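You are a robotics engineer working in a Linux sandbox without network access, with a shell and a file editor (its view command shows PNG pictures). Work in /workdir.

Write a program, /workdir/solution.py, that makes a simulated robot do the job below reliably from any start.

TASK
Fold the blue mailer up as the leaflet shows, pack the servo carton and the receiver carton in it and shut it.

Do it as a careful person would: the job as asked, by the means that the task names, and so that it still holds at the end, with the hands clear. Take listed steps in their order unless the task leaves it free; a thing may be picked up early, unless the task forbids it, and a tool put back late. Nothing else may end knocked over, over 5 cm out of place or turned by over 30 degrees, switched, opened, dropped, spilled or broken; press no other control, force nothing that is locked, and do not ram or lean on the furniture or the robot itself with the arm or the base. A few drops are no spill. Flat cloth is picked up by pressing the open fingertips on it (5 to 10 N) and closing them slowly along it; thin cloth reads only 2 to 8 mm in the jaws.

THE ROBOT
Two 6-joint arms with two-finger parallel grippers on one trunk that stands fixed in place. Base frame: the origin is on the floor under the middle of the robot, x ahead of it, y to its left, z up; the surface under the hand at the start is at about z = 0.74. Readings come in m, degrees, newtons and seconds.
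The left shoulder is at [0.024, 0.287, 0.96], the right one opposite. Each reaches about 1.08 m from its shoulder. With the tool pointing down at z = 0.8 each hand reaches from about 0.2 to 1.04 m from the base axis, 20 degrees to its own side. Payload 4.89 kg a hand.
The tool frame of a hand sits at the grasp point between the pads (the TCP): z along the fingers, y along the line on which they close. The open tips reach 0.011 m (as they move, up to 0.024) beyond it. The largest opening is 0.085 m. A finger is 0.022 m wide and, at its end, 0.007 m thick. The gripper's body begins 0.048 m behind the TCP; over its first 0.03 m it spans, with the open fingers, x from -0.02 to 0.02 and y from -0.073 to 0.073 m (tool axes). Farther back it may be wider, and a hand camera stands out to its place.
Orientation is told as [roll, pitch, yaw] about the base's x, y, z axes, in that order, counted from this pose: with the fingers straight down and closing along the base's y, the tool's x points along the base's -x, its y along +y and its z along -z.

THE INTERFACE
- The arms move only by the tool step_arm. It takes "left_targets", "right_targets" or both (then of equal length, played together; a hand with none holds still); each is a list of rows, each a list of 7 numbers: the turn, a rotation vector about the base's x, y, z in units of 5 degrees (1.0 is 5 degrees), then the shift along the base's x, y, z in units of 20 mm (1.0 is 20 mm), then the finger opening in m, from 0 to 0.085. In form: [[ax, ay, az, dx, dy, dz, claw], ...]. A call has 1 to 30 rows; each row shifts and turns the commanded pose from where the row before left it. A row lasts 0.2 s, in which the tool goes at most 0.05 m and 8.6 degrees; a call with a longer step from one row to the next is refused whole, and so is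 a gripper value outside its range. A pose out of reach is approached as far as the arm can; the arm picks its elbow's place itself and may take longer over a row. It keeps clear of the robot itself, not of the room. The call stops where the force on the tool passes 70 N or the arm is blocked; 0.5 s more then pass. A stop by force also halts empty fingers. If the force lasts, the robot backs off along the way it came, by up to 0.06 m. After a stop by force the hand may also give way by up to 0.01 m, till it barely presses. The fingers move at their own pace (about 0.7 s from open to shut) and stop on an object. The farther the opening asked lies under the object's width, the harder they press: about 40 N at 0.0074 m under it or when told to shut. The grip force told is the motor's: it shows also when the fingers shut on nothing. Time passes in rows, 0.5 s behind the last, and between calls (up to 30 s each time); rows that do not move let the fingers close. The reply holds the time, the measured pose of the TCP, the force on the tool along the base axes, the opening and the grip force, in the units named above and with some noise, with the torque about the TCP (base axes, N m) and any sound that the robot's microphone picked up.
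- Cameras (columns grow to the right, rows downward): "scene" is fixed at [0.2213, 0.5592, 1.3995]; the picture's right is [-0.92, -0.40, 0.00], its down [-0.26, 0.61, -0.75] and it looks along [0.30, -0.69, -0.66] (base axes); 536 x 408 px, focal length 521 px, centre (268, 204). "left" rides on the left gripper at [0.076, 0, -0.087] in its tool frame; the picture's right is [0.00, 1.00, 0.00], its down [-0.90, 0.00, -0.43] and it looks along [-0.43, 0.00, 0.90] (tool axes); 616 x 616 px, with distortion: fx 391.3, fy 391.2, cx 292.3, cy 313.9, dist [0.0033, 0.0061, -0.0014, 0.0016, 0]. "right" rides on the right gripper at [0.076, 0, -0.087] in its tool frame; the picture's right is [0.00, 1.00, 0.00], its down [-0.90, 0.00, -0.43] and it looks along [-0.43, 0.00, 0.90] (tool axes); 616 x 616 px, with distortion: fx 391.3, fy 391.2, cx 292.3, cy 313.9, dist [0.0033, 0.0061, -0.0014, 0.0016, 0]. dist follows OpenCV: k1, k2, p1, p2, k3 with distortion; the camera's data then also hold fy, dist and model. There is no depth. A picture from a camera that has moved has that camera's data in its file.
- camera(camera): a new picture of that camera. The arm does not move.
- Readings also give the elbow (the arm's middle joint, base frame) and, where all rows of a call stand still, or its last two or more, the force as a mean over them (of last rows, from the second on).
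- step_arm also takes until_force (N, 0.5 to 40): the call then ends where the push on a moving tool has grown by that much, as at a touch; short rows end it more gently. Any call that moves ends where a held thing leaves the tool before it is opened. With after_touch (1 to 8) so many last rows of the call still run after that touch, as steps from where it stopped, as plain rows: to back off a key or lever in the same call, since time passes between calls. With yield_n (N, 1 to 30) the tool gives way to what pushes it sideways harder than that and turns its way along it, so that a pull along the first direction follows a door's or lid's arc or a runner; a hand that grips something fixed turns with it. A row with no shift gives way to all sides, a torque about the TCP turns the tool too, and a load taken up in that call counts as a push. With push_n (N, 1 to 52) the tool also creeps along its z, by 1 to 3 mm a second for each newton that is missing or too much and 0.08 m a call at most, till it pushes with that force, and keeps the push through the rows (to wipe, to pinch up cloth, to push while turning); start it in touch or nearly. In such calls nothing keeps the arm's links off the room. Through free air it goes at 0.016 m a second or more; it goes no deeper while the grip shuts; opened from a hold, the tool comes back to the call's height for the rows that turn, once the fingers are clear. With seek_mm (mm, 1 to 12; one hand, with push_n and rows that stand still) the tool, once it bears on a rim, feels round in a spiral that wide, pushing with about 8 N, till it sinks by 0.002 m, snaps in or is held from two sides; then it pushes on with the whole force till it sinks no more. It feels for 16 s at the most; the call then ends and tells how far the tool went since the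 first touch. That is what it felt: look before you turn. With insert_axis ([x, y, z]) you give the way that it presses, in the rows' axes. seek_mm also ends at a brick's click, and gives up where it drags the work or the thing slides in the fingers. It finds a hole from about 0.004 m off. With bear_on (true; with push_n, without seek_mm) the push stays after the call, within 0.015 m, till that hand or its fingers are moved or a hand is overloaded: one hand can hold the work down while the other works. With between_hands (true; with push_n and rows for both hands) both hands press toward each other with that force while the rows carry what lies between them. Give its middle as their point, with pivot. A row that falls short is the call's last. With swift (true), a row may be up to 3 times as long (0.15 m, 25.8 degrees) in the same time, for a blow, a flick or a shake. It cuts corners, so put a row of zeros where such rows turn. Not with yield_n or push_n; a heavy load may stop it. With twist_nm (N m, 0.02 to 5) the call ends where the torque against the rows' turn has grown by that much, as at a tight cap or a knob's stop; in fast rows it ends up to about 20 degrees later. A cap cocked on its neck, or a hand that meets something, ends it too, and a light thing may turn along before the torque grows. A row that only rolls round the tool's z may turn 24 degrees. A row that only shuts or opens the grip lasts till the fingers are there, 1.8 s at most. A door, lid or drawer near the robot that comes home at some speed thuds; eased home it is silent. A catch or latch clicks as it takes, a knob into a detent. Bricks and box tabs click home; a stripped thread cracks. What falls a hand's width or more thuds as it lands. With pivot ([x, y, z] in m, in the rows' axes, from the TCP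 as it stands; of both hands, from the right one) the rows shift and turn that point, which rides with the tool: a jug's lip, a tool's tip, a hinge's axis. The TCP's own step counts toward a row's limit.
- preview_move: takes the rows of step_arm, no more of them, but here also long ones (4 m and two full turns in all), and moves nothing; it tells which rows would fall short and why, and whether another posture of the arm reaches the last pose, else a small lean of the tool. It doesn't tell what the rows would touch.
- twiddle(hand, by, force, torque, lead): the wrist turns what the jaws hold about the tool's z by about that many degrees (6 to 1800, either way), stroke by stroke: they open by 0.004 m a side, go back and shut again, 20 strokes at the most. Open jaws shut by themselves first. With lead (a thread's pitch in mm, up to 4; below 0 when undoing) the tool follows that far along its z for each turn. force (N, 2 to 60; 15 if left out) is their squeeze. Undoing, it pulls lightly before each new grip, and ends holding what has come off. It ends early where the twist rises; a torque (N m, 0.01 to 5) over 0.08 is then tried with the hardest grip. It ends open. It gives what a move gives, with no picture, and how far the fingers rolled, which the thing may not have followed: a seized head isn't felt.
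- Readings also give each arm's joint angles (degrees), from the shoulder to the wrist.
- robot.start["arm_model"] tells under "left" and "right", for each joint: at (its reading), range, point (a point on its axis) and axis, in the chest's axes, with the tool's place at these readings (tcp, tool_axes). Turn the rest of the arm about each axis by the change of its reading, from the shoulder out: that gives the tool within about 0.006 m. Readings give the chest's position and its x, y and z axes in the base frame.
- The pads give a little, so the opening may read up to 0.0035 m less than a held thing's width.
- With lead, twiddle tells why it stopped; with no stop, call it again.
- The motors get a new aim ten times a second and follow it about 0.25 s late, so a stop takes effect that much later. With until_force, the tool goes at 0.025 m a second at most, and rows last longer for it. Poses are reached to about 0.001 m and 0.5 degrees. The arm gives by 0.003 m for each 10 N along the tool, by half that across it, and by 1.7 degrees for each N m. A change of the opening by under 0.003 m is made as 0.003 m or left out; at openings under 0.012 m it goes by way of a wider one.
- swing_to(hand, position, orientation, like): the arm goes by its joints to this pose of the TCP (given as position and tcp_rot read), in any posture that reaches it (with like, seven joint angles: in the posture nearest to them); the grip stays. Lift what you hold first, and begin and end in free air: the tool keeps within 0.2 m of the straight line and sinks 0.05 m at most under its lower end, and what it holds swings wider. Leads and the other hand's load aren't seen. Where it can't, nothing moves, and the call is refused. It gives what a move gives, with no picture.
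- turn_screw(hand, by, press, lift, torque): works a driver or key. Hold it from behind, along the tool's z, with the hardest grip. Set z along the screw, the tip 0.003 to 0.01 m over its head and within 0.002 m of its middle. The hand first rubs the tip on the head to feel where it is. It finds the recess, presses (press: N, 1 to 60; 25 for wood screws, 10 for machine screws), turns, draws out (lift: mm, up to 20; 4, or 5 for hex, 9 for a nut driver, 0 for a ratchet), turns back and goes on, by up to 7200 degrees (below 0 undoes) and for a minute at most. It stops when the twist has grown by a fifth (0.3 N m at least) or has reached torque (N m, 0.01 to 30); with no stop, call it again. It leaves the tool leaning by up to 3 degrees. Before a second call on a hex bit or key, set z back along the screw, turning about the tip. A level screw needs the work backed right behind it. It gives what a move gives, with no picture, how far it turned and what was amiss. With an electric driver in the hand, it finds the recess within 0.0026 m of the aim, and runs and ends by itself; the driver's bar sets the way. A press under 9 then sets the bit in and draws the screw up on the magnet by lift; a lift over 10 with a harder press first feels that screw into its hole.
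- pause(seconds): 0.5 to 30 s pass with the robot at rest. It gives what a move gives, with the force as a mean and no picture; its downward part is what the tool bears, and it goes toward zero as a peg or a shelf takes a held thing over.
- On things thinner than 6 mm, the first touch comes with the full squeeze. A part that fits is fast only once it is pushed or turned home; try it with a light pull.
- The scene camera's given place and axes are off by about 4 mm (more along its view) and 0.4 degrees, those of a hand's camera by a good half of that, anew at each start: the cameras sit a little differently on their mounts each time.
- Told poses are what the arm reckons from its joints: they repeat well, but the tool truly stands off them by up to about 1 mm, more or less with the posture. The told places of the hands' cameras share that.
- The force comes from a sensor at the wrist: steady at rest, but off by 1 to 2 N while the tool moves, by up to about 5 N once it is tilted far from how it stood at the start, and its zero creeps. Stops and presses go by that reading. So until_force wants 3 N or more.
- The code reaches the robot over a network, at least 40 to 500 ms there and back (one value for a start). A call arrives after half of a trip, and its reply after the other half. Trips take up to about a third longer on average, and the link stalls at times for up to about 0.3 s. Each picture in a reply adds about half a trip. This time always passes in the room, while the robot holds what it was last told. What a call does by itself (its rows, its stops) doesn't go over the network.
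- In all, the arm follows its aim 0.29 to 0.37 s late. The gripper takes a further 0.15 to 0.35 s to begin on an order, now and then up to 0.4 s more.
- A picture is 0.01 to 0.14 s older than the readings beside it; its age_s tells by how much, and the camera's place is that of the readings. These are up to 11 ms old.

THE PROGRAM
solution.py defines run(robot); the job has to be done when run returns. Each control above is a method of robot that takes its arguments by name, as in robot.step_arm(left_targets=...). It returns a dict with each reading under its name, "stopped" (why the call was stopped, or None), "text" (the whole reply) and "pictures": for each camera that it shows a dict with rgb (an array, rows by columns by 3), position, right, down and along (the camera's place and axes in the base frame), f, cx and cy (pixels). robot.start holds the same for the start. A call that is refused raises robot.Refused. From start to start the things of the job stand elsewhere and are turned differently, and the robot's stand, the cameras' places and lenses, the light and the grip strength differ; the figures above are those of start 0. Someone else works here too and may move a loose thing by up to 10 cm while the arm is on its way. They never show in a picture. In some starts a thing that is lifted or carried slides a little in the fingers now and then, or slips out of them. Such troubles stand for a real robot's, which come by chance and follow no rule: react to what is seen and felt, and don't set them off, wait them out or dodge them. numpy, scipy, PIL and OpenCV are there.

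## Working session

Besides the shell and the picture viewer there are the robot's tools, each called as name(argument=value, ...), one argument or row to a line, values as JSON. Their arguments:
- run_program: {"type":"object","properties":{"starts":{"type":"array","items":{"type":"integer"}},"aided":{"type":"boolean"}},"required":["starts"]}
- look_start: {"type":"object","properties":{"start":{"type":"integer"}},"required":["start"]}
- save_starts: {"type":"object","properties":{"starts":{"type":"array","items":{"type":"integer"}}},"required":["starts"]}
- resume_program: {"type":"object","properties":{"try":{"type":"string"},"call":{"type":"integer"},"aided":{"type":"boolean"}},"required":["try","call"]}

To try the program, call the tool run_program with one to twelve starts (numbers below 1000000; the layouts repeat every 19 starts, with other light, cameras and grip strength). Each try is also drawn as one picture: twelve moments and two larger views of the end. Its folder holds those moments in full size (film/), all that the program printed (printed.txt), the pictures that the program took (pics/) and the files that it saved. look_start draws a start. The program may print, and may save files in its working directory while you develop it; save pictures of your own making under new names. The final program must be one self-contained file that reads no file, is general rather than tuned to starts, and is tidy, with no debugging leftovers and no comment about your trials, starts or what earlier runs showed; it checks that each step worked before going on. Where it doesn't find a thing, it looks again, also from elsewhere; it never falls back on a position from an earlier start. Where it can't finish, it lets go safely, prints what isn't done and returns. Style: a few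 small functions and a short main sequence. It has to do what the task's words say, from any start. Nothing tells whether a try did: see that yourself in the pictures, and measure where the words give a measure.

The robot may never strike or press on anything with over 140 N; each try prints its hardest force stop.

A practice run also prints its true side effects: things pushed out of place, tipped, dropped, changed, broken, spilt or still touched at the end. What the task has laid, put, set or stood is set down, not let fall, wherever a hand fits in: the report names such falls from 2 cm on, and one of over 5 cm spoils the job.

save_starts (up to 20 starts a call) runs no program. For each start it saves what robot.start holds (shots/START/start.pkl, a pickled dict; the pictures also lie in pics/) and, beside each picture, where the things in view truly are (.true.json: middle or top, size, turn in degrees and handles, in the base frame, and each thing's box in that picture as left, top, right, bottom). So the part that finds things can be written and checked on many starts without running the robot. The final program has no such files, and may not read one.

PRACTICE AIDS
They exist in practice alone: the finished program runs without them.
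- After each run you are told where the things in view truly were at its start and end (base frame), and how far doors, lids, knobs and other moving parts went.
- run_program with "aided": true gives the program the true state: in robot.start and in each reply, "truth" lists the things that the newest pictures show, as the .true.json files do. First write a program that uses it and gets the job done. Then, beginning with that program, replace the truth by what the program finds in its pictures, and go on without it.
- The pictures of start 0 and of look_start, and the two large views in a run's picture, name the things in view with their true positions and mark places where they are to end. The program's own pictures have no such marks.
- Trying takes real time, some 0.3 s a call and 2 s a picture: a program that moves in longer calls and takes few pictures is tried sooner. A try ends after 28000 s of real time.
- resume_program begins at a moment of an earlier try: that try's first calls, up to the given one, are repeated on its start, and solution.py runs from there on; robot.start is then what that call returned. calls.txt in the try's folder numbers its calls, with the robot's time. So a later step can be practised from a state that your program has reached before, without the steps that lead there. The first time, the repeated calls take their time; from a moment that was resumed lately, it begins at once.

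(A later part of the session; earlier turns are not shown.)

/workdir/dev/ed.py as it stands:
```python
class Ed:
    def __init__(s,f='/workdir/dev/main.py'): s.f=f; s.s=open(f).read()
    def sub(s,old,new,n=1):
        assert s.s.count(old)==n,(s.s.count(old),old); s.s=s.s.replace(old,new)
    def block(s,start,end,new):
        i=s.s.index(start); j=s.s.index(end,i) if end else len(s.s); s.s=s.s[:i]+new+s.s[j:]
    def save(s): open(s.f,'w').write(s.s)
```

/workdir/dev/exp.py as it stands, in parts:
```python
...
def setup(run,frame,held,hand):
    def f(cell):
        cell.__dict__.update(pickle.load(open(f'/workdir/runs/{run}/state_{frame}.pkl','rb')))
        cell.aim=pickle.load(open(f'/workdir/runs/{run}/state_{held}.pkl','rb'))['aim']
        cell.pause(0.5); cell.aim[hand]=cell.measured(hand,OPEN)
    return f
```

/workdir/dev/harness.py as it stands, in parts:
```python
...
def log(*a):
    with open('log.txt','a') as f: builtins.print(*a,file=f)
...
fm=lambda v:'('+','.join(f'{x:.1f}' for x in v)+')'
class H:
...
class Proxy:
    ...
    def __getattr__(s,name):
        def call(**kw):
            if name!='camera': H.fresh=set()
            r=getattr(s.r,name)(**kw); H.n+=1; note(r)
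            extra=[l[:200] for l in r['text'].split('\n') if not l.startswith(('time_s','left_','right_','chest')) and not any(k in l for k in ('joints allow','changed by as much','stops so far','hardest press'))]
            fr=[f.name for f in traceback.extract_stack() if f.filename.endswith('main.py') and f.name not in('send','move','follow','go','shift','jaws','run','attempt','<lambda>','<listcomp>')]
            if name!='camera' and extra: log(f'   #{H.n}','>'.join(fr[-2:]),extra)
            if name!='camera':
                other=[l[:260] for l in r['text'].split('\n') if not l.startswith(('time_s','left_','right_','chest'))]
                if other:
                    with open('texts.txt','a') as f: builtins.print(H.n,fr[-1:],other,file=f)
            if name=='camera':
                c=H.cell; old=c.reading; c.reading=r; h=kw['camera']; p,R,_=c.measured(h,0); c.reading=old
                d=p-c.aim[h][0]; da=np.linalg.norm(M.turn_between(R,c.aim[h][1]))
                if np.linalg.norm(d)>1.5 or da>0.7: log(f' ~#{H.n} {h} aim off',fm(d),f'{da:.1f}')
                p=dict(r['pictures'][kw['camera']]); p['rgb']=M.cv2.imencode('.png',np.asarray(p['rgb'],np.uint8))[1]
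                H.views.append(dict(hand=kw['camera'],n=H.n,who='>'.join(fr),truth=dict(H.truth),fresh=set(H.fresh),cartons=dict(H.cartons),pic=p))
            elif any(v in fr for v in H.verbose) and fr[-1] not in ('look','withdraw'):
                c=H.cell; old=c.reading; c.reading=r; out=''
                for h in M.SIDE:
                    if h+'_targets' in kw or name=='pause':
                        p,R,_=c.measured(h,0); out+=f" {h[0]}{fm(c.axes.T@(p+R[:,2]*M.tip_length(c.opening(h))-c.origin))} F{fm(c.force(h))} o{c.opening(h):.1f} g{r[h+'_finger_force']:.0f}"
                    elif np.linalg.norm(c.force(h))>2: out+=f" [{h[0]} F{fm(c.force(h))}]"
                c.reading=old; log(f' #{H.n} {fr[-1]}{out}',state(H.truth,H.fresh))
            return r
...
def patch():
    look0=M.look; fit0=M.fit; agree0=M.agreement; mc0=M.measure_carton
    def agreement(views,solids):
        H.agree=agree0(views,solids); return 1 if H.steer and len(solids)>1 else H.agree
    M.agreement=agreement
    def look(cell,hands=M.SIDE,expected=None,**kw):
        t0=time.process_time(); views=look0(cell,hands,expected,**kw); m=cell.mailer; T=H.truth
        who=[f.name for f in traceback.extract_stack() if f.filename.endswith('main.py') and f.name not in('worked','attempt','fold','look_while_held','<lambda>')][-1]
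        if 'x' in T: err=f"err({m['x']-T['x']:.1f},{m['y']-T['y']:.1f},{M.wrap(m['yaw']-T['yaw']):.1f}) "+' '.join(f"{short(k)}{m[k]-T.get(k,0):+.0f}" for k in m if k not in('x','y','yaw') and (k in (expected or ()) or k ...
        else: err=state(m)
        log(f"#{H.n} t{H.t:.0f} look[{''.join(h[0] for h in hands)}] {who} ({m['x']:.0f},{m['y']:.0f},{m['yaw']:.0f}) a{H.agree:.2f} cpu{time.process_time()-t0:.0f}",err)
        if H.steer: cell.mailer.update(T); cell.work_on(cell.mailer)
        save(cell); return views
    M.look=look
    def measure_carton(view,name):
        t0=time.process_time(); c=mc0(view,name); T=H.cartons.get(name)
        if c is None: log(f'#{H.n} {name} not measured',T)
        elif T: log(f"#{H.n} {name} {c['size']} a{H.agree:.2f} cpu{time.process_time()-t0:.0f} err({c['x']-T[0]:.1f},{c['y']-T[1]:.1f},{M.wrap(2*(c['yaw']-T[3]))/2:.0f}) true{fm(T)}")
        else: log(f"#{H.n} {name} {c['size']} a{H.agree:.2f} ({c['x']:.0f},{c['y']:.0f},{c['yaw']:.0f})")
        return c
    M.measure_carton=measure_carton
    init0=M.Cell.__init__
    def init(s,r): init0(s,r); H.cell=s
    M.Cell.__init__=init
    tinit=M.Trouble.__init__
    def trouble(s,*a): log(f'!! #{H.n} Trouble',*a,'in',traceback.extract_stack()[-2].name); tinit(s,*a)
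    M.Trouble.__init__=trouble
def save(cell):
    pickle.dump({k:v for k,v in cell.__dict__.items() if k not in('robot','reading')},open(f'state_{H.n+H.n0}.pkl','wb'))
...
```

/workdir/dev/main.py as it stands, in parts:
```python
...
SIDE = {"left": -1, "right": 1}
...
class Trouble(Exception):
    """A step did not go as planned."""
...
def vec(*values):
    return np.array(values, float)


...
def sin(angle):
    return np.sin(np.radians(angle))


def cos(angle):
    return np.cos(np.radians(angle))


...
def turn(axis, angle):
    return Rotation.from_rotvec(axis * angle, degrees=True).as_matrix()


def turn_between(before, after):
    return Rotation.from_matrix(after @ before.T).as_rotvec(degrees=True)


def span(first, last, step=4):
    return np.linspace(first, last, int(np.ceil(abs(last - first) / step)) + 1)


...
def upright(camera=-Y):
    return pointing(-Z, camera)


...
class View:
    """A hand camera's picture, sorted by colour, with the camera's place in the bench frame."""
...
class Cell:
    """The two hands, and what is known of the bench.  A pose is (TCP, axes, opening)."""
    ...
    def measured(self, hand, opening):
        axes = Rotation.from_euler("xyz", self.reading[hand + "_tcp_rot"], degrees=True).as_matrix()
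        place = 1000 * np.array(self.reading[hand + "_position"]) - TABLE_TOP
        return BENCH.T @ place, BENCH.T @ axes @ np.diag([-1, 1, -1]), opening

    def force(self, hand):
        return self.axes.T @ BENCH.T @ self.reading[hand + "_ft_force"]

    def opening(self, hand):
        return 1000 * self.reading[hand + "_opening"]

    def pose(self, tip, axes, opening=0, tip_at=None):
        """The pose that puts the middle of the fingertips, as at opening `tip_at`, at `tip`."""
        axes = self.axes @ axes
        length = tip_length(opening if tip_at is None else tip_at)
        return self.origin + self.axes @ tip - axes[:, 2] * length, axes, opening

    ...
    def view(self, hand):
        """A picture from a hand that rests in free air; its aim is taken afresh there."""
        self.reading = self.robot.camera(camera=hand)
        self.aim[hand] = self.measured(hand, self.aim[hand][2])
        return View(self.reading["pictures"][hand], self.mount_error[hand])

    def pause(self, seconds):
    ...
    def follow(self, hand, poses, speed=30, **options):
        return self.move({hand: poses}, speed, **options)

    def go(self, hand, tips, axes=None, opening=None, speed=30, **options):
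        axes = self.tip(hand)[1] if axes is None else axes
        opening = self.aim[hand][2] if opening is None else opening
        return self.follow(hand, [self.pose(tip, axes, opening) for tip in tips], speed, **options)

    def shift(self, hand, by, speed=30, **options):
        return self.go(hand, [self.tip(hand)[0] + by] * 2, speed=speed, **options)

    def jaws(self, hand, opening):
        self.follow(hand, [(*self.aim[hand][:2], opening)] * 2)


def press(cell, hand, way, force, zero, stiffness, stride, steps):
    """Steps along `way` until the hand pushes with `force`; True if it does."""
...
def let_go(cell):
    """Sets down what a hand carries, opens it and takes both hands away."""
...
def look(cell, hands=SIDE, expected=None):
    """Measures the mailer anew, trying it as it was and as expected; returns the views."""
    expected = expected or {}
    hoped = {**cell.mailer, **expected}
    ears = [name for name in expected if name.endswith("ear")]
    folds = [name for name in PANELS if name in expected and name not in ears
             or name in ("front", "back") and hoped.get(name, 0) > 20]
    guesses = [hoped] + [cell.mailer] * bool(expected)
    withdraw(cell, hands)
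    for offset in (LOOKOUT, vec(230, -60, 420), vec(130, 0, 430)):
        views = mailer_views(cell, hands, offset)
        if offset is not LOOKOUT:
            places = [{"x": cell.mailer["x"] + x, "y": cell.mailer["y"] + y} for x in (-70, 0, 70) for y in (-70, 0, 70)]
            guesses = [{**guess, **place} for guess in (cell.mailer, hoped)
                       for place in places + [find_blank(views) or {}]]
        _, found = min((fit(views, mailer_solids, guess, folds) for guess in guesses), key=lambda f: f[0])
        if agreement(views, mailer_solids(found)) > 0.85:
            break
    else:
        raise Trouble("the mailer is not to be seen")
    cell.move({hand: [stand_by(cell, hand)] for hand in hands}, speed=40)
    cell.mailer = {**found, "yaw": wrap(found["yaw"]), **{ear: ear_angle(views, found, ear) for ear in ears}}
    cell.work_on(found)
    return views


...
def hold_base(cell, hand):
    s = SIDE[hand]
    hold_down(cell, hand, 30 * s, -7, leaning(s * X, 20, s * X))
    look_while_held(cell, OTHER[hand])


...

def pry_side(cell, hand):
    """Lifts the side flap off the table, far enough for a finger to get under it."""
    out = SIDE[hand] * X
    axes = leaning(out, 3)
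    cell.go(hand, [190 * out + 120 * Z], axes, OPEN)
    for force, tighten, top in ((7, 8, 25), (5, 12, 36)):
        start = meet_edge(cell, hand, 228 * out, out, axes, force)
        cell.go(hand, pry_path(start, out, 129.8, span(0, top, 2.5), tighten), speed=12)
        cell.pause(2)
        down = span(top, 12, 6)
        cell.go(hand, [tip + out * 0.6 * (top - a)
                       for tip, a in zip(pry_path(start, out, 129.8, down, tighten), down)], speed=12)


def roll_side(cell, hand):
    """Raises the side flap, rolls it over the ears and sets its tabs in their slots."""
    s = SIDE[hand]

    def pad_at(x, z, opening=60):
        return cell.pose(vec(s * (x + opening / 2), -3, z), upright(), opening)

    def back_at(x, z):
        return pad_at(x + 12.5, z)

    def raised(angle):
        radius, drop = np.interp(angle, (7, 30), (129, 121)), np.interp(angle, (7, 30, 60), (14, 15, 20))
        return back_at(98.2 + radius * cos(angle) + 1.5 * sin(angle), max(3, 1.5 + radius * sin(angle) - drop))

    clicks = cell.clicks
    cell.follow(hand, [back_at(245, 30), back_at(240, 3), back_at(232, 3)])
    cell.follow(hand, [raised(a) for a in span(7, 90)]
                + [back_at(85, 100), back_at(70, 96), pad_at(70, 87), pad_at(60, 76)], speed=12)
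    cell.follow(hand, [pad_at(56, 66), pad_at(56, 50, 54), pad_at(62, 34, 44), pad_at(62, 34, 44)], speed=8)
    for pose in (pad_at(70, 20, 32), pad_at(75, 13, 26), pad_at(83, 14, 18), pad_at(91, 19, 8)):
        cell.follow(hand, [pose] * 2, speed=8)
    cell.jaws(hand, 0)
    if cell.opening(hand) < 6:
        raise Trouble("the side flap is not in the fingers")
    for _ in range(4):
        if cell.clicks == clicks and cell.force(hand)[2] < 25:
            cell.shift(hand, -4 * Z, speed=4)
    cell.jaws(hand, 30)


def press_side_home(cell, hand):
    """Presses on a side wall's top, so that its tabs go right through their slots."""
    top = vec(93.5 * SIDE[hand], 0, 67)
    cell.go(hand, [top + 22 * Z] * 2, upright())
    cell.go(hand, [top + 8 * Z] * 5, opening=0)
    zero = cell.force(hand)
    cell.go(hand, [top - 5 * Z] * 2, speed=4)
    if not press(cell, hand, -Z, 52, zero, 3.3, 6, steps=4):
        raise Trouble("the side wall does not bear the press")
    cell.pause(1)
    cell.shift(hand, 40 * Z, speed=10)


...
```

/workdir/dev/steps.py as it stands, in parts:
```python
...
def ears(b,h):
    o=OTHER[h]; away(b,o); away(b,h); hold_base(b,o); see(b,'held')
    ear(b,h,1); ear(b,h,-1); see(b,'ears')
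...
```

View /workdir/runs/052_start6/film.png

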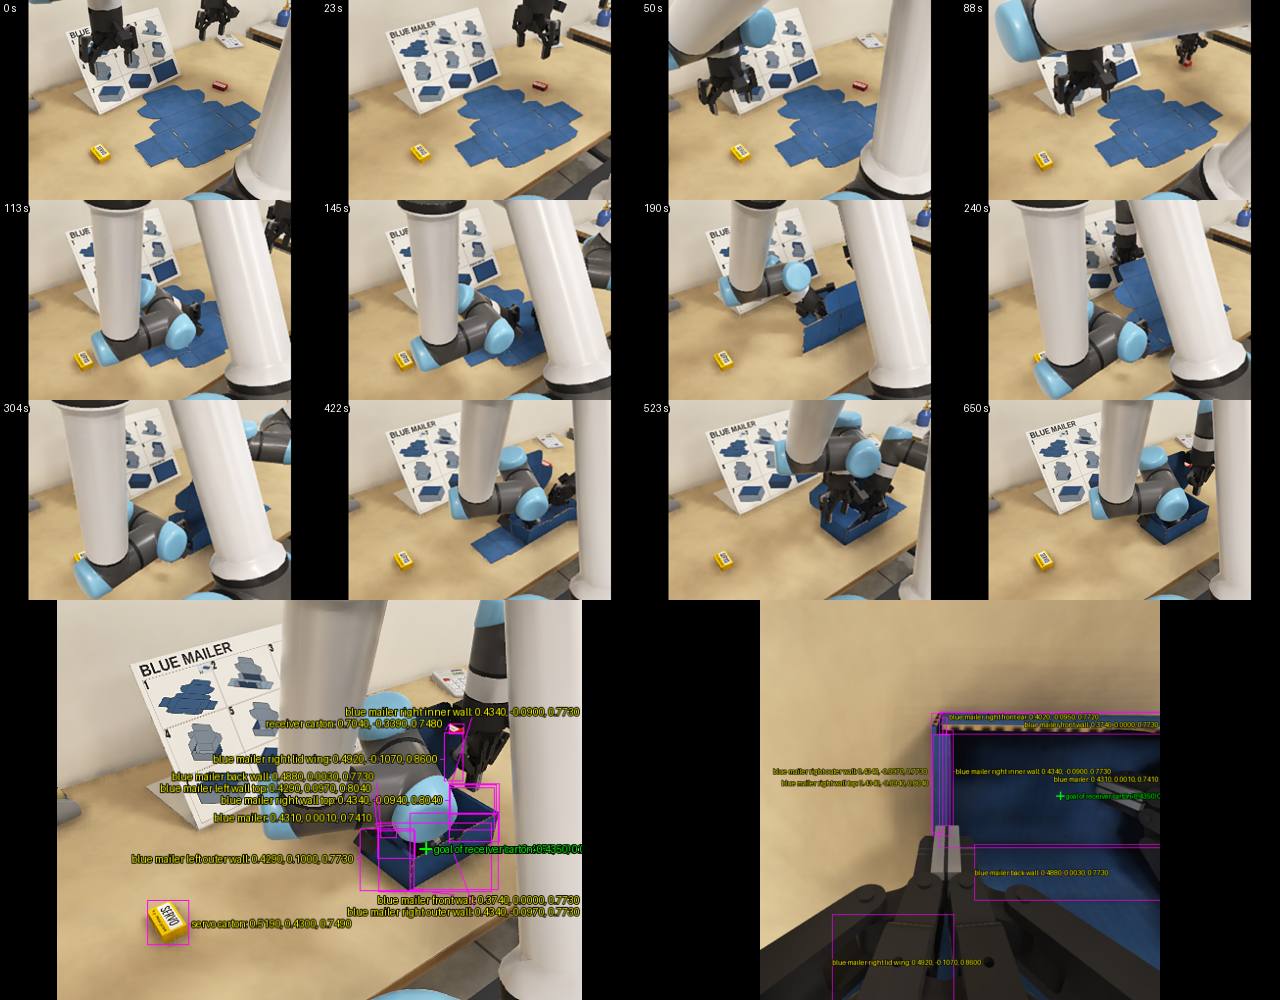

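```bash
cd /workdir/dev; PYTHONPATH=. python3 - <<'EOF'
from ed import Ed
e=Ed()
e.block('def roll_side(cell, hand):','def press_side_home','''def astride(cell, hand, x, z, opening=60, lean=0):
    """A pose across a side wall that leans out by `lean`: the inner pad at x, the tips at z."""
    s = SIDE[hand]
    hinge, swing = vec(98.2 * s, 0, 1.5), turn(s * Y, lean)
    return cell.pose(hinge + swing @ (vec(s * (x + opening / 2), -3, z) - hinge), swing @ upright(), opening)


def raise_side(cell, hand):
    """Swings the side flap up with the back of the inner finger and bends it over the ears."""
    def raised(angle):
        radius, drop = np.interp(angle, (7, 30), (129, 121)), np.interp(angle, (7, 30, 60), (14, 15, 20))
        return 110.7 + radius * cos(angle) + 1.5 * sin(angle), max(3, 1.5 + radius * sin(angle) - drop)

    under = [(257, 30), (252, 3), (244.5, 3)]
    over = [raised(a) for a in span(7, 90)] + [(97.5, 100), (82.5, 96), (70, 87), (60, 76), (56, 66)]
    for path, speed in ((under, 30), (over, 12)):
        cell.follow(hand, [astride(cell, hand, x, z) for x, z in path], speed)


def catch_side(cell, hand):
    """Takes a side flap that has sprung half way back between the fingers and rights it."""
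    lean = max(0, 90 - cell.mailer[hand + " outer"])
    cell.follow(hand, [astride(cell, hand, 56, 130, lean=lean)] * 2)
    cell.follow(hand, [astride(cell, hand, 56, 50, lean=a) for a in span(lean, 0)], speed=10)


def roll_side(cell, hand):
    """Pinches the inner wall down against the ears and sets its tabs in their slots."""
    def pinch(*steps):
        for step in steps:
            cell.follow(hand, [astride(cell, hand, *step)] * 2, speed=8)

    clicks = cell.clicks
    pinch((56, 50, 54), (62, 34, 44), (70, 20, 32))
    for _ in range(3):
        pinch((75, 13, 26), (83, 14, 18), (91, 19, 8), (95, 21, 0))
        if cell.opening(hand) < 12:
            break
    if not 6 < cell.opening(hand) < 12:
        raise Trouble("the side flap has not gone down inside")
    for _ in range(4):
        if cell.clicks == clicks and cell.force(hand)[2] < 25:
            cell.shift(hand, -4 * Z, speed=4)
    cell.jaws(hand, 30)


''')
e.sub('''        pry_side(cell, hand)
        roll_side(cell, hand)
''','''        if cell.mailer.get(hand + " outer", 0) < 28:
            pry_side(cell, hand)
            raise_side(cell, hand)
        else:
            catch_side(cell, hand)
        roll_side(cell, hand)
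''')
e.sub("cell.go(hand, [top + 22 * Z] * 2, upright())","cell.go(hand, [top + 22 * Z] * 2, upright(), speed=20)")
e.sub("if not press(cell, hand, -Z, 52, zero, 3.3, 6, steps=4):","if not press(cell, hand, -Z, 52, zero, 3.3, 6, steps=5):")
e.sub('''    guesses = [hoped] + [cell.mailer] * bool(expected)
''','''    sprung = {**hoped, **{name: 0.55 * hoped[name] for name in folds if name in expected}}
    guesses = [hoped] + [cell.mailer, sprung] * bool(expected)
''')
e.save()
EOF
cat > /workdir/solution.py <<'EOF'
import sys; sys.path.insert(0,'/workdir/dev')
import harness, exp, main as M
def redo(c):
    M.let_go(c); M.look(c,expected={'right outer':90,'right top':90,'right inner':90})
    old=dict(M.SIDE)
    h='right'
    M.hold_base(c,'left'); M.catch_side(c,h); M.roll_side(c,h); M.press_side_home(c,h); M.look(c,expected={'right outer':90,'right top':90,'right inner':90})
def run(robot):
    harness.run(robot,verbose=('catch_side','roll_side'),steps=[exp.setup('051_start6',252,260,'right'),redo])
EOF
```

```text
(no output)
```

resume_program(
  try="051_start6",
  call=294,
  aided=true,
)

```text
start 6: the program ran to its end; ended at 645 s after 5 calls; force stops 1, the hardest at 70 N; side effects: none; picture: runs/053_start6/film.png
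truly, at the start (base frame, m): blue mailer middle [0.429, 0.05, 0.741], turned -94.0 degrees; servo carton middle [0.518, 0.378, 0.749], turned -176.0 degrees; blue mailer inside top [0.433, 0.05, 0.743], turned -94.0 degrees; receiver carton middle [0.582, -0.183, 0.748], turned 18.0 degrees; blue mailer right lid wing middle [0.596, -0.072, 0.741], turned to 0.0 degrees (shut 90.0, open 0.0); blue mailer right back ear middle [0.507, -0.076, 0.741], turned to 0.0 degrees (shut 90.0, open 0.0); blue mailer lid middle [0.603, 0.038, 0.741], turned to -0.0 degrees (shut 90.0, open 0.0); blue mailer left inner wall middle [0.443, 0.249, 0.741], turned to 0.0 degrees (shut 90.0, open 0.0); blue mailer tuck flap middle [0.686, 0.032, 0.741], turned to -0.0 degrees (shut 90.0, open 0.0); blue mailer right wall top middle [0.418, -0.114, 0.741], turned to 0.0 degrees (shut 90.0, open 0.0); blue mailer left wall top middle [0.441, 0.215, 0.741], turned to 0.0 degrees (shut 90.0, open 0.0); blue mailer right inner wall middle [0.415, -0.149, 0.741], turned to 0.0 degrees (shut 90.0, open 0.0); blue mailer right outer wall middle [0.42, -0.08, 0.741], turned to -0.0 degrees (shut 90.0, open 0.0); blue mailer back wall middle [0.517, 0.044, 0.741], turned to -0.0 degrees (shut 90.0, open 0.0); blue mailer left back ear middle [0.524, 0.164, 0.741], turned to 0.0 degrees (shut 90.0, open 0.0); blue mailer left outer wall middle [0.438, 0.18, 0.741], turned to -0.0 degrees (shut 90.0, open 0.0)
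truly, at the end (base frame, m): blue mailer middle [0.429, -0.001, 0.741], turned -88.0 degrees; servo carton middle [0.519, 0.43, 0.749], turned -180.0 degrees; blue mailer inside top [0.433, -0.001, 0.743], turned -88.0 degrees; receiver carton middle [0.704, -0.339, 0.748], turned 0.0 degrees; blue mailer tuck flap middle [0.49, 0.001, 0.942], turned to 0.8 degrees (shut 90.0, open 0.0); blue mailer right lid wing middle [0.492, -0.109, 0.86], turned to 0.1 degrees (shut 90.0, open 0.0); blue mailer left lid wing middle [0.484, 0.111, 0.86], turned to 0.8 degrees (shut 90.0, open 0.0); blue mailer right inner wall middle [0.433, -0.109, 0.809], turned to 49.1 degrees (shut 90.0, open 0.0); blue mailer right wall top middle [0.434, -0.138, 0.793], turned to 56.4 degrees (shut 90.0, open 0.0); blue mailer left wall top middle [0.425, 0.094, 0.804], turned to 93.2 degrees (shut 90.0, open 0.0); blue mailer right front ear middle [0.4, -0.098, 0.772], turned to 88.6 degrees (shut 90.0, open 0.0); blue mailer lid middle [0.488, 0.001, 0.859], turned to 0.4 degrees (shut 90.0, open 0.0); blue mailer right outer wall middle [0.433, -0.119, 0.766], turned to 50.4 degrees (shut 90.0, open 0.0); blue mailer left front ear middle [0.393, 0.093, 0.772], turned to 89.5 degrees (shut 90.0, open 0.0); blue mailer left outer wall middle [0.425, 0.097, 0.773], turned to 89.6 degrees (shut 90.0, open 0.0); blue mailer left inner wall middle [0.425, 0.09, 0.773], turned to 86.2 degrees (shut 90.0, open 0.0)
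truly, parts that move: blue mailer right lid wing turns from 90 (shut) to 0 (open) degrees: 0 at the start, 0 to 0.1 on the way, 0.1 at the end; blue mailer right back ear turns from 90 (shut) to 0 (open) degrees: 0 at the start, 0 to 90 on the way, 87.2 at the end; blue mailer lid turns from 90 (shut) to 0 (open) degrees: -0 at the start, -0 to 0.7 on the way, 0.4 at the end; blue mailer left inner wall turns from 90 (shut) to 0 (open) degrees: 0 at the start, 0 to 86.2 on the way, 86.2 at the end; blue mailer tuck flap turns from 90 (shut) to 0 (open) degrees: -0 at the start, -0 to 0.8 on the way, 0.8 at the end; blue mailer right wall top turns from 90 (shut) to 0 (open) degrees: 0 at the start, 0 to 98.3 on the way, 56.4 at the end; blue mailer left wall top turns from 90 (shut) to 0 (open) degrees: 0 at the start, 0 to 93.2 on the way, 93.2 at the end; blue mailer right inner wall turns from 90 (shut) to 0 (open) degrees: 0 at the start, 0 to 83.5 on the way, 49.1 at the end
```

```bash
cd /workdir; cut -c1-250 runs/053_start6/log.txt | tail; cut -c1-250 runs/053_start6/texts.txt | tail -5
```

```text
== #1 t637 real1 done 
EXC KeyError('left_tcp_rot') [('redo', 4), ('look', 69), ('look', 504), ('mailer_views', 487), ('view', 344), ('call', 49), ('measured', 321)]
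1 ['pause'] ['stops so far: 1, the hardest at 70 N']
2 ['withdraw'] ["left joints allow a turn about the tool's z of: [170.0, -170.0]", "right joints allow a turn about the tool's z of: [170.0, -170.0]", 'stops so far: 1, the hardest at 70 N']
3 ['withdraw'] ["left joints allow a turn about the tool's z of: [170.0, -170.0]", "right joints allow a turn about the tool's z of: [170.0, -170.0]", 'stops so far: 1, the hardest at 70 N']
4 ['mailer_views'] ["left joints allow a turn about the tool's z of: [170.0, -170.0]", "right joints allow a turn about the tool's z of: [170.0, -170.0]", 'stops so far: 1, the hardest at 70 N']
```

```bash
cd /workdir/dev; PYTHONPATH=. python3 - <<'EOF'
from ed import Ed
e=Ed()
e.sub('''        self.reading = self.robot.camera(camera=hand)
        self.aim[hand] = self.measured(hand, self.aim[hand][2])
        return View(self.reading["pictures"][hand], self.mount_error[hand])
''','''        self.aim[hand] = self.measured(hand, self.aim[hand][2])
        return View(self.robot.camera(camera=hand)["pictures"][hand], self.mount_error[hand])
''')
e.save()
e=Ed('/workdir/dev/harness.py')
e.block("                c=H.cell; old=c.reading; c.reading=r; h=kw['camera']","                p=dict(r['pictures']","")
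e.sub("    init0=M.Cell.__init__\n","""    view0=M.Cell.view
    def view(c,h):
        p,R,_=c.measured(h,0); d=p-c.aim[h][0]; da=np.linalg.norm(M.turn_between(R,c.aim[h][1]))
        if np.linalg.norm(d)>1.5 or da>0.7: log(f' ~#{H.n} {h} aim off',fm(d),f'{da:.1f}')
        return view0(c,h)
    M.Cell.view=view
    init0=M.Cell.__init__
""")
e.sub("if not l.startswith(('time_s','left_','right_','chest'))]\n                if other","if not l.startswith(('time_s','left_','right_','chest','stops so')) and 'joints allow' not in l]\n                if other")
e.sub("'run','attempt','<lambda>'","'run','attempt','pinch','<lambda>'")
e.save()
EOF
```

```text
(no output)
```

resume_program(
  try="051_start6",
  call=294,
  aided=true,
)

```text
start 6: the program ran to its end; ended at 649 s after 7 calls; force stops 0; side effects: none; picture: runs/054_start6/film.png
truly, at the start (base frame, m): blue mailer middle [0.429, 0.05, 0.741], turned -94.0 degrees; servo carton middle [0.518, 0.378, 0.749], turned -176.0 degrees; blue mailer inside top [0.433, 0.05, 0.743], turned -94.0 degrees; receiver carton middle [0.582, -0.183, 0.748], turned 18.0 degrees; blue mailer right lid wing middle [0.596, -0.072, 0.741], turned to 0.0 degrees (shut 90.0, open 0.0); blue mailer right back ear middle [0.507, -0.076, 0.741], turned to 0.0 degrees (shut 90.0, open 0.0); blue mailer lid middle [0.603, 0.038, 0.741], turned to -0.0 degrees (shut 90.0, open 0.0); blue mailer left inner wall middle [0.443, 0.249, 0.741], turned to 0.0 degrees (shut 90.0, open 0.0); blue mailer tuck flap middle [0.686, 0.032, 0.741], turned to -0.0 degrees (shut 90.0, open 0.0); blue mailer right wall top middle [0.418, -0.114, 0.741], turned to 0.0 degrees (shut 90.0, open 0.0); blue mailer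 left wall top middle [0.441, 0.215, 0.741], turned to 0.0 degrees (shut 90.0, open 0.0); blue mailer right inner wall middle [0.415, -0.149, 0.741], turned to 0.0 degrees (shut 90.0, open 0.0); blue mailer right outer wall middle [0.42, -0.08, 0.741], turned to -0.0 degrees (shut 90.0, open 0.0); blue mailer back wall middle [0.517, 0.044, 0.741], turned to -0.0 degrees (shut 90.0, open 0.0); blue mailer left back ear middle [0.524, 0.164, 0.741], turned to 0.0 degrees (shut 90.0, open 0.0); blue mailer left outer wall middle [0.438, 0.18, 0.741], turned to -0.0 degrees (shut 90.0, open 0.0)
truly, at the end (base frame, m): blue mailer middle [0.429, 0.0, 0.741], turned -88.0 degrees; servo carton middle [0.519, 0.43, 0.749], turned -180.0 degrees; blue mailer inside top [0.433, 0.0, 0.743], turned -88.0 degrees; receiver carton middle [0.704, -0.339, 0.748], turned 0.0 degrees; blue mailer left lid wing middle [0.484, 0.113, 0.86], turned to 0.8 degrees (shut 90.0, open 0.0); blue mailer right lid wing middle [0.493, -0.108, 0.86], turned to 0.1 degrees (shut 90.0, open 0.0); blue mailer right wall top middle [0.435, -0.137, 0.793], turned to 56.4 degrees (shut 90.0, open 0.0); blue mailer right inner wall middle [0.434, -0.108, 0.809], turned to 49.1 degrees (shut 90.0, open 0.0); blue mailer left wall top middle [0.425, 0.095, 0.804], turned to 93.2 degrees (shut 90.0, open 0.0); blue mailer right outer wall middle [0.434, -0.118, 0.766], turned to 50.4 degrees (shut 90.0, open 0.0); blue mailer right front ear middle [0.401, -0.097, 0.772], turned to 88.7 degrees (shut 90.0, open 0.0); blue mailer left outer wall middle [0.425, 0.098, 0.773], turned to 89.6 degrees (shut 90.0, open 0.0); blue mailer right back ear middle [0.465, -0.095, 0.772], turned to 87.2 degrees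 (shut 90.0, open 0.0); blue mailer left inner wall middle [0.425, 0.091, 0.773], turned to 86.2 degrees (shut 90.0, open 0.0); blue mailer tuck flap middle [0.49, 0.003, 0.942], turned to 0.8 degrees (shut 90.0, open 0.0); blue mailer lid middle [0.489, 0.002, 0.859], turned to 0.4 degrees (shut 90.0, open 0.0)
truly, parts that move: blue mailer right lid wing turns from 90 (shut) to 0 (open) degrees: 0 at the start, 0 to 0.1 on the way, 0.1 at the end; blue mailer right back ear turns from 90 (shut) to 0 (open) degrees: 0 at the start, 0 to 89.3 on the way, 87.2 at the end; blue mailer lid turns from 90 (shut) to 0 (open) degrees: -0 at the start, -0 to 0.5 on the way, 0.4 at the end; blue mailer left inner wall turns from 90 (shut) to 0 (open) degrees: 0 at the start, 0 to 86.2 on the way, 86.2 at the end; blue mailer tuck flap turns from 90 (shut) to 0 (open) degrees: -0 at the start, -0 to 0.8 on the way, 0.8 at the end; blue mailer right wall top turns from 90 (shut) to 0 (open) degrees: 0 at the start, 0 to 77.1 on the way, 56.4 at the end; blue mailer left wall top turns from 90 (shut) to 0 (open) degrees: 0 at the start, 0 to 93.2 on the way, 93.2 at the end; blue mailer right inner wall turns from 90 (shut) to 0 (open) degrees: 0 at the start, 0 to 79.9 on the way, 49.1 at the end
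```

```bash
cd /workdir; cut -c1-250 runs/054_start6/log.txt | tail; cut -c1-250 runs/054_start6/texts.txt | tail -5
```

```text
== #1 t637 real1 done 
 ~#5 right aim off (3.0,-1.5,-11.6) 1.3
EXC IndexError('list index out of range') [('redo', 4), ('look', 67)]cut: runs/054_start6/texts.txt: No such file or directory
```

```bash
cd /workdir/dev; sed -i "s/who=\[f.name for f in traceback.extract_stack() if f.filename.endswith('main.py')/who=[f.name for f in traceback.extract_stack() if f.filename.endswith(('main.py','solution.py'))/" harness.py; grep -c "solution.py" harness.py
```

```text
1
```

resume_program(
  try="051_start6",
  call=294,
  aided=true,
)

```text
start 6: the program ran to its end; ended at 711 s after 42 calls; force stops 0; side effects: none; picture: runs/055_start6/film.png
truly, at the start (base frame, m): blue mailer middle [0.429, 0.05, 0.741], turned -94.0 degrees; servo carton middle [0.518, 0.378, 0.749], turned -176.0 degrees; blue mailer inside top [0.433, 0.05, 0.743], turned -94.0 degrees; receiver carton middle [0.582, -0.183, 0.748], turned 18.0 degrees; blue mailer right lid wing middle [0.596, -0.072, 0.741], turned to 0.0 degrees (shut 90.0, open 0.0); blue mailer right back ear middle [0.507, -0.076, 0.741], turned to 0.0 degrees (shut 90.0, open 0.0); blue mailer lid middle [0.603, 0.038, 0.741], turned to -0.0 degrees (shut 90.0, open 0.0); blue mailer left inner wall middle [0.443, 0.249, 0.741], turned to 0.0 degrees (shut 90.0, open 0.0); blue mailer tuck flap middle [0.686, 0.032, 0.741], turned to -0.0 degrees (shut 90.0, open 0.0); blue mailer right wall top middle [0.418, -0.114, 0.741], turned to 0.0 degrees (shut 90.0, open 0.0); blue mailer left wall top middle [0.441, 0.215, 0.741], turned to 0.0 degrees (shut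 90.0, open 0.0); blue mailer right inner wall middle [0.415, -0.149, 0.741], turned to 0.0 degrees (shut 90.0, open 0.0); blue mailer right outer wall middle [0.42, -0.08, 0.741], turned to -0.0 degrees (shut 90.0, open 0.0); blue mailer back wall middle [0.517, 0.044, 0.741], turned to -0.0 degrees (shut 90.0, open 0.0); blue mailer left back ear middle [0.524, 0.164, 0.741], turned to 0.0 degrees (shut 90.0, open 0.0); blue mailer left outer wall middle [0.438, 0.18, 0.741], turned to -0.0 degrees (shut 90.0, open 0.0)
truly, at the end (base frame, m): blue mailer middle [0.431, 0.0, 0.741], turned -88.0 degrees; servo carton middle [0.519, 0.43, 0.749], turned -180.0 degrees; blue mailer inside top [0.435, 0.0, 0.743], turned -88.0 degrees; receiver carton middle [0.704, -0.339, 0.748], turned 0.0 degrees; blue mailer left lid wing middle [0.483, 0.113, 0.86], turned to 0.8 degrees (shut 90.0, open 0.0); blue mailer right lid wing middle [0.493, -0.108, 0.86], turned to 0.1 degrees (shut 90.0, open 0.0); blue mailer left wall top middle [0.427, 0.095, 0.804], turned to 92.9 degrees (shut 90.0, open 0.0); blue mailer right wall top middle [0.435, -0.095, 0.804], turned to 93.0 degrees (shut 90.0, open 0.0); blue mailer left outer wall middle [0.426, 0.098, 0.773], turned to 89.6 degrees (shut 90.0, open 0.0); blue mailer right outer wall middle [0.435, -0.098, 0.773], turned to 89.6 degrees (shut 90.0, open 0.0); blue mailer right inner wall middle [0.434, -0.091, 0.773], turned to 86.4 degrees (shut 90.0, open 0.0); blue mailer tuck flap middle [0.488, 0.002, 0.942], turned to 0.8 degrees (shut 90.0, open 0.0); blue mailer lid middle [0.488, 0.002, 0.859], turned to 0.4 degrees (shut 90.0, open 0.0); blue mailer front wall middle [0.374, -0.002, 0.773], turned to 89.8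 degrees (shut 90.0, open 0.0); blue mailer back wall middle [0.487, 0.002, 0.773], turned to 89.3 degrees (shut 90.0, open 0.0)
truly, parts that move: blue mailer right lid wing turns from 90 (shut) to 0 (open) degrees: 0 at the start, 0 to 0.1 on the way, 0.1 at the end; blue mailer right back ear turns from 90 (shut) to 0 (open) degrees: 0 at the start, 0 to 90 on the way, 89.5 at the end; blue mailer lid turns from 90 (shut) to 0 (open) degrees: -0 at the start, -0 to 0.5 on the way, 0.4 at the end; blue mailer left inner wall turns from 90 (shut) to 0 (open) degrees: 0 at the start, 0 to 86.4 on the way, 86.4 at the end; blue mailer tuck flap turns from 90 (shut) to 0 (open) degrees: -0 at the start, -0 to 0.8 on the way, 0.8 at the end; blue mailer right wall top turns from 90 (shut) to 0 (open) degrees: 0 at the start, 0 to 94 on the way, 93 at the end; blue mailer left wall top turns from 90 (shut) to 0 (open) degrees: 0 at the start, 0 to 93.2 on the way, 92.9 at the end; blue mailer right inner wall turns from 90 (shut) to 0 (open) degrees: 0 at the start, 0 to 109.4 on the way, 86.4 at the end
```

```bash
cd /workdir; cut -c1-170 runs/055_start6/log.txt | sed -E 's/ (front|back|Lfe|Lbe|Rfe|Rbe|Lo|Lt|Li)=[0-9-]+//g; s/\[l F[^]]*\]//' | tail -24
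```

```text
== #1 t637 real1 done 
 ~#5 right aim off (2.7,-1.5,-11.2) 1.6
#7 t649 look[lr] redo (1,428,3) a0.99 cpu1 err(0.9,-1.2,0.9) front+1 back-1 Ro+1 Rt+2 Ri+0 | Rt=56 Ri=49 Ro=50
#15 t665 look[r] hold_base (-1,428,2) a0.97 cpu0 err(-0.6,-1.4,-0.2) front+2 back-4 |
 #16 catch_side  r(167.8,-3.9,110.3) F(0.7,-1.3,0.0) o60.4 g0 Rt=56 Ri=49 Ro=50
 #17 catch_side  r(86.1,-3.3,51.7) F(1.4,-2.2,3.6) o64.8 g2 Rt=54 Ri=62 Ro=75
 #18 roll_side  r(82.6,-3.8,49.5) F(0.3,-0.9,1.3) o54.0 g0 Rt=63 Ri=58 Ro=81
 #19 roll_side  r(83.4,-3.5,34.2) F(-1.2,0.4,1.6) o44.4 g0 Rt=64 Ri=74 Ro=86
 #20 roll_side  r(85.7,-3.7,19.8) F(-1.3,-0.8,1.4) o30.4 g0 Rt=82 Ri=74 Ro=88
 #21 roll_side  r(87.6,-3.3,12.7) F(-0.8,-0.3,1.1) o26.4 g0 Rt=87 Ri=76 Ro=89
 #22 roll_side  r(89.9,-3.5,13.1) F(-4.5,-0.3,0.5) o20.0 g4 Rt=80 Ri=89 Ro=89
   #23 roll_side ['stopped in row 2 (right hand): the held thing left the tool; the commanded pose is now the measured one']
 #23 roll_side  r(93.5,-3.4,17.5) F(-0.5,-0.9,0.7) o12.4 g8 Rt=70 Ri=107 Ro=90
 #24 roll_side l(-29.5,-6.9,5.1) F(2.1,-8.8,35.0) o0.0 g10 r(94.2,-3.5,17.7) F(-2.0,-1.4,-3.3) o11.2 g5 Rt=69 Ri=109 Ro=90
 #25 roll_side  r(95.0,-2.8,18.4) F(-1.0,1.2,-8.5) o9.6 g15 Rt=71 Ri=109 Ro=90
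 #26 roll_side  r(95.0,-2.8,18.4) F(-0.1,-0.1,2.4) o9.6 g16 Rt=71 Ri=109 Ro=90
 #27 roll_side  r(95.0,-2.8,18.3) F(1.6,-2.6,15.2) o9.6 g16 Rt=72 Ri=108 Ro=90
   #28 roll_side ['heard: click, click']
 #28 roll_side  r(94.8,-2.4,17.4) F(1.8,-3.8,21.1) o9.6 g16 Rt=80 Ri=100 Ro=90
 #29 roll_side  r(95.0,-2.8,18.5) F(-0.4,-0.6,0.6) o29.6 g0 Rt=80 Ri=99 Ro=90
#42 t711 look[lr] redo (0,430,3) a0.99 cpu2 err(0.3,-1.0,0.5) front-0 back-0 Ro+1 Rt-3 Ri+4 | Rt=93 Ri=86 Ro=90
== #42 t711 real41 done 
```

```bash
cd /workdir/dev; PYTHONPATH=. python3 - <<'EOF'
from ed import Ed
e=Ed()
e.sub('''    s = SIDE[hand]

    def at(angle, opening=0, back=0):
        sway, bend = np.interp(angle, (0, 60), (0, 10)), turn(X, angle)
''','''    s, first = SIDE[hand], cell.mailer.get("tuck", 0)

    def at(angle, opening=0, back=0):
        sway, bend = np.interp(angle - first, (0, 60), (0, 10)), turn(X, angle)
''')
e.sub("[at(0, 60, 90), at(0, 60), at(0, 60)]","[at(first, 60, 90), at(first, 60), at(first, 60)]")
e.sub("[at(a) for a in span(0, over, 6)]","[at(a) for a in span(first, over, 6)]")
e.save()
EOF
cat > /workdir/solution.py <<'EOF'
import sys; sys.path.insert(0,'/workdir/dev')
import harness
def run(robot):
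    harness.run(robot,steer=False,verbose=('close_lid','grab_front_wall','press_side_home','roll_side','raise_side','pry_side','fold_ear','tip_base','fold_tuck','fold_wing'),steps='all')
EOF
```

```text
(no output)
```

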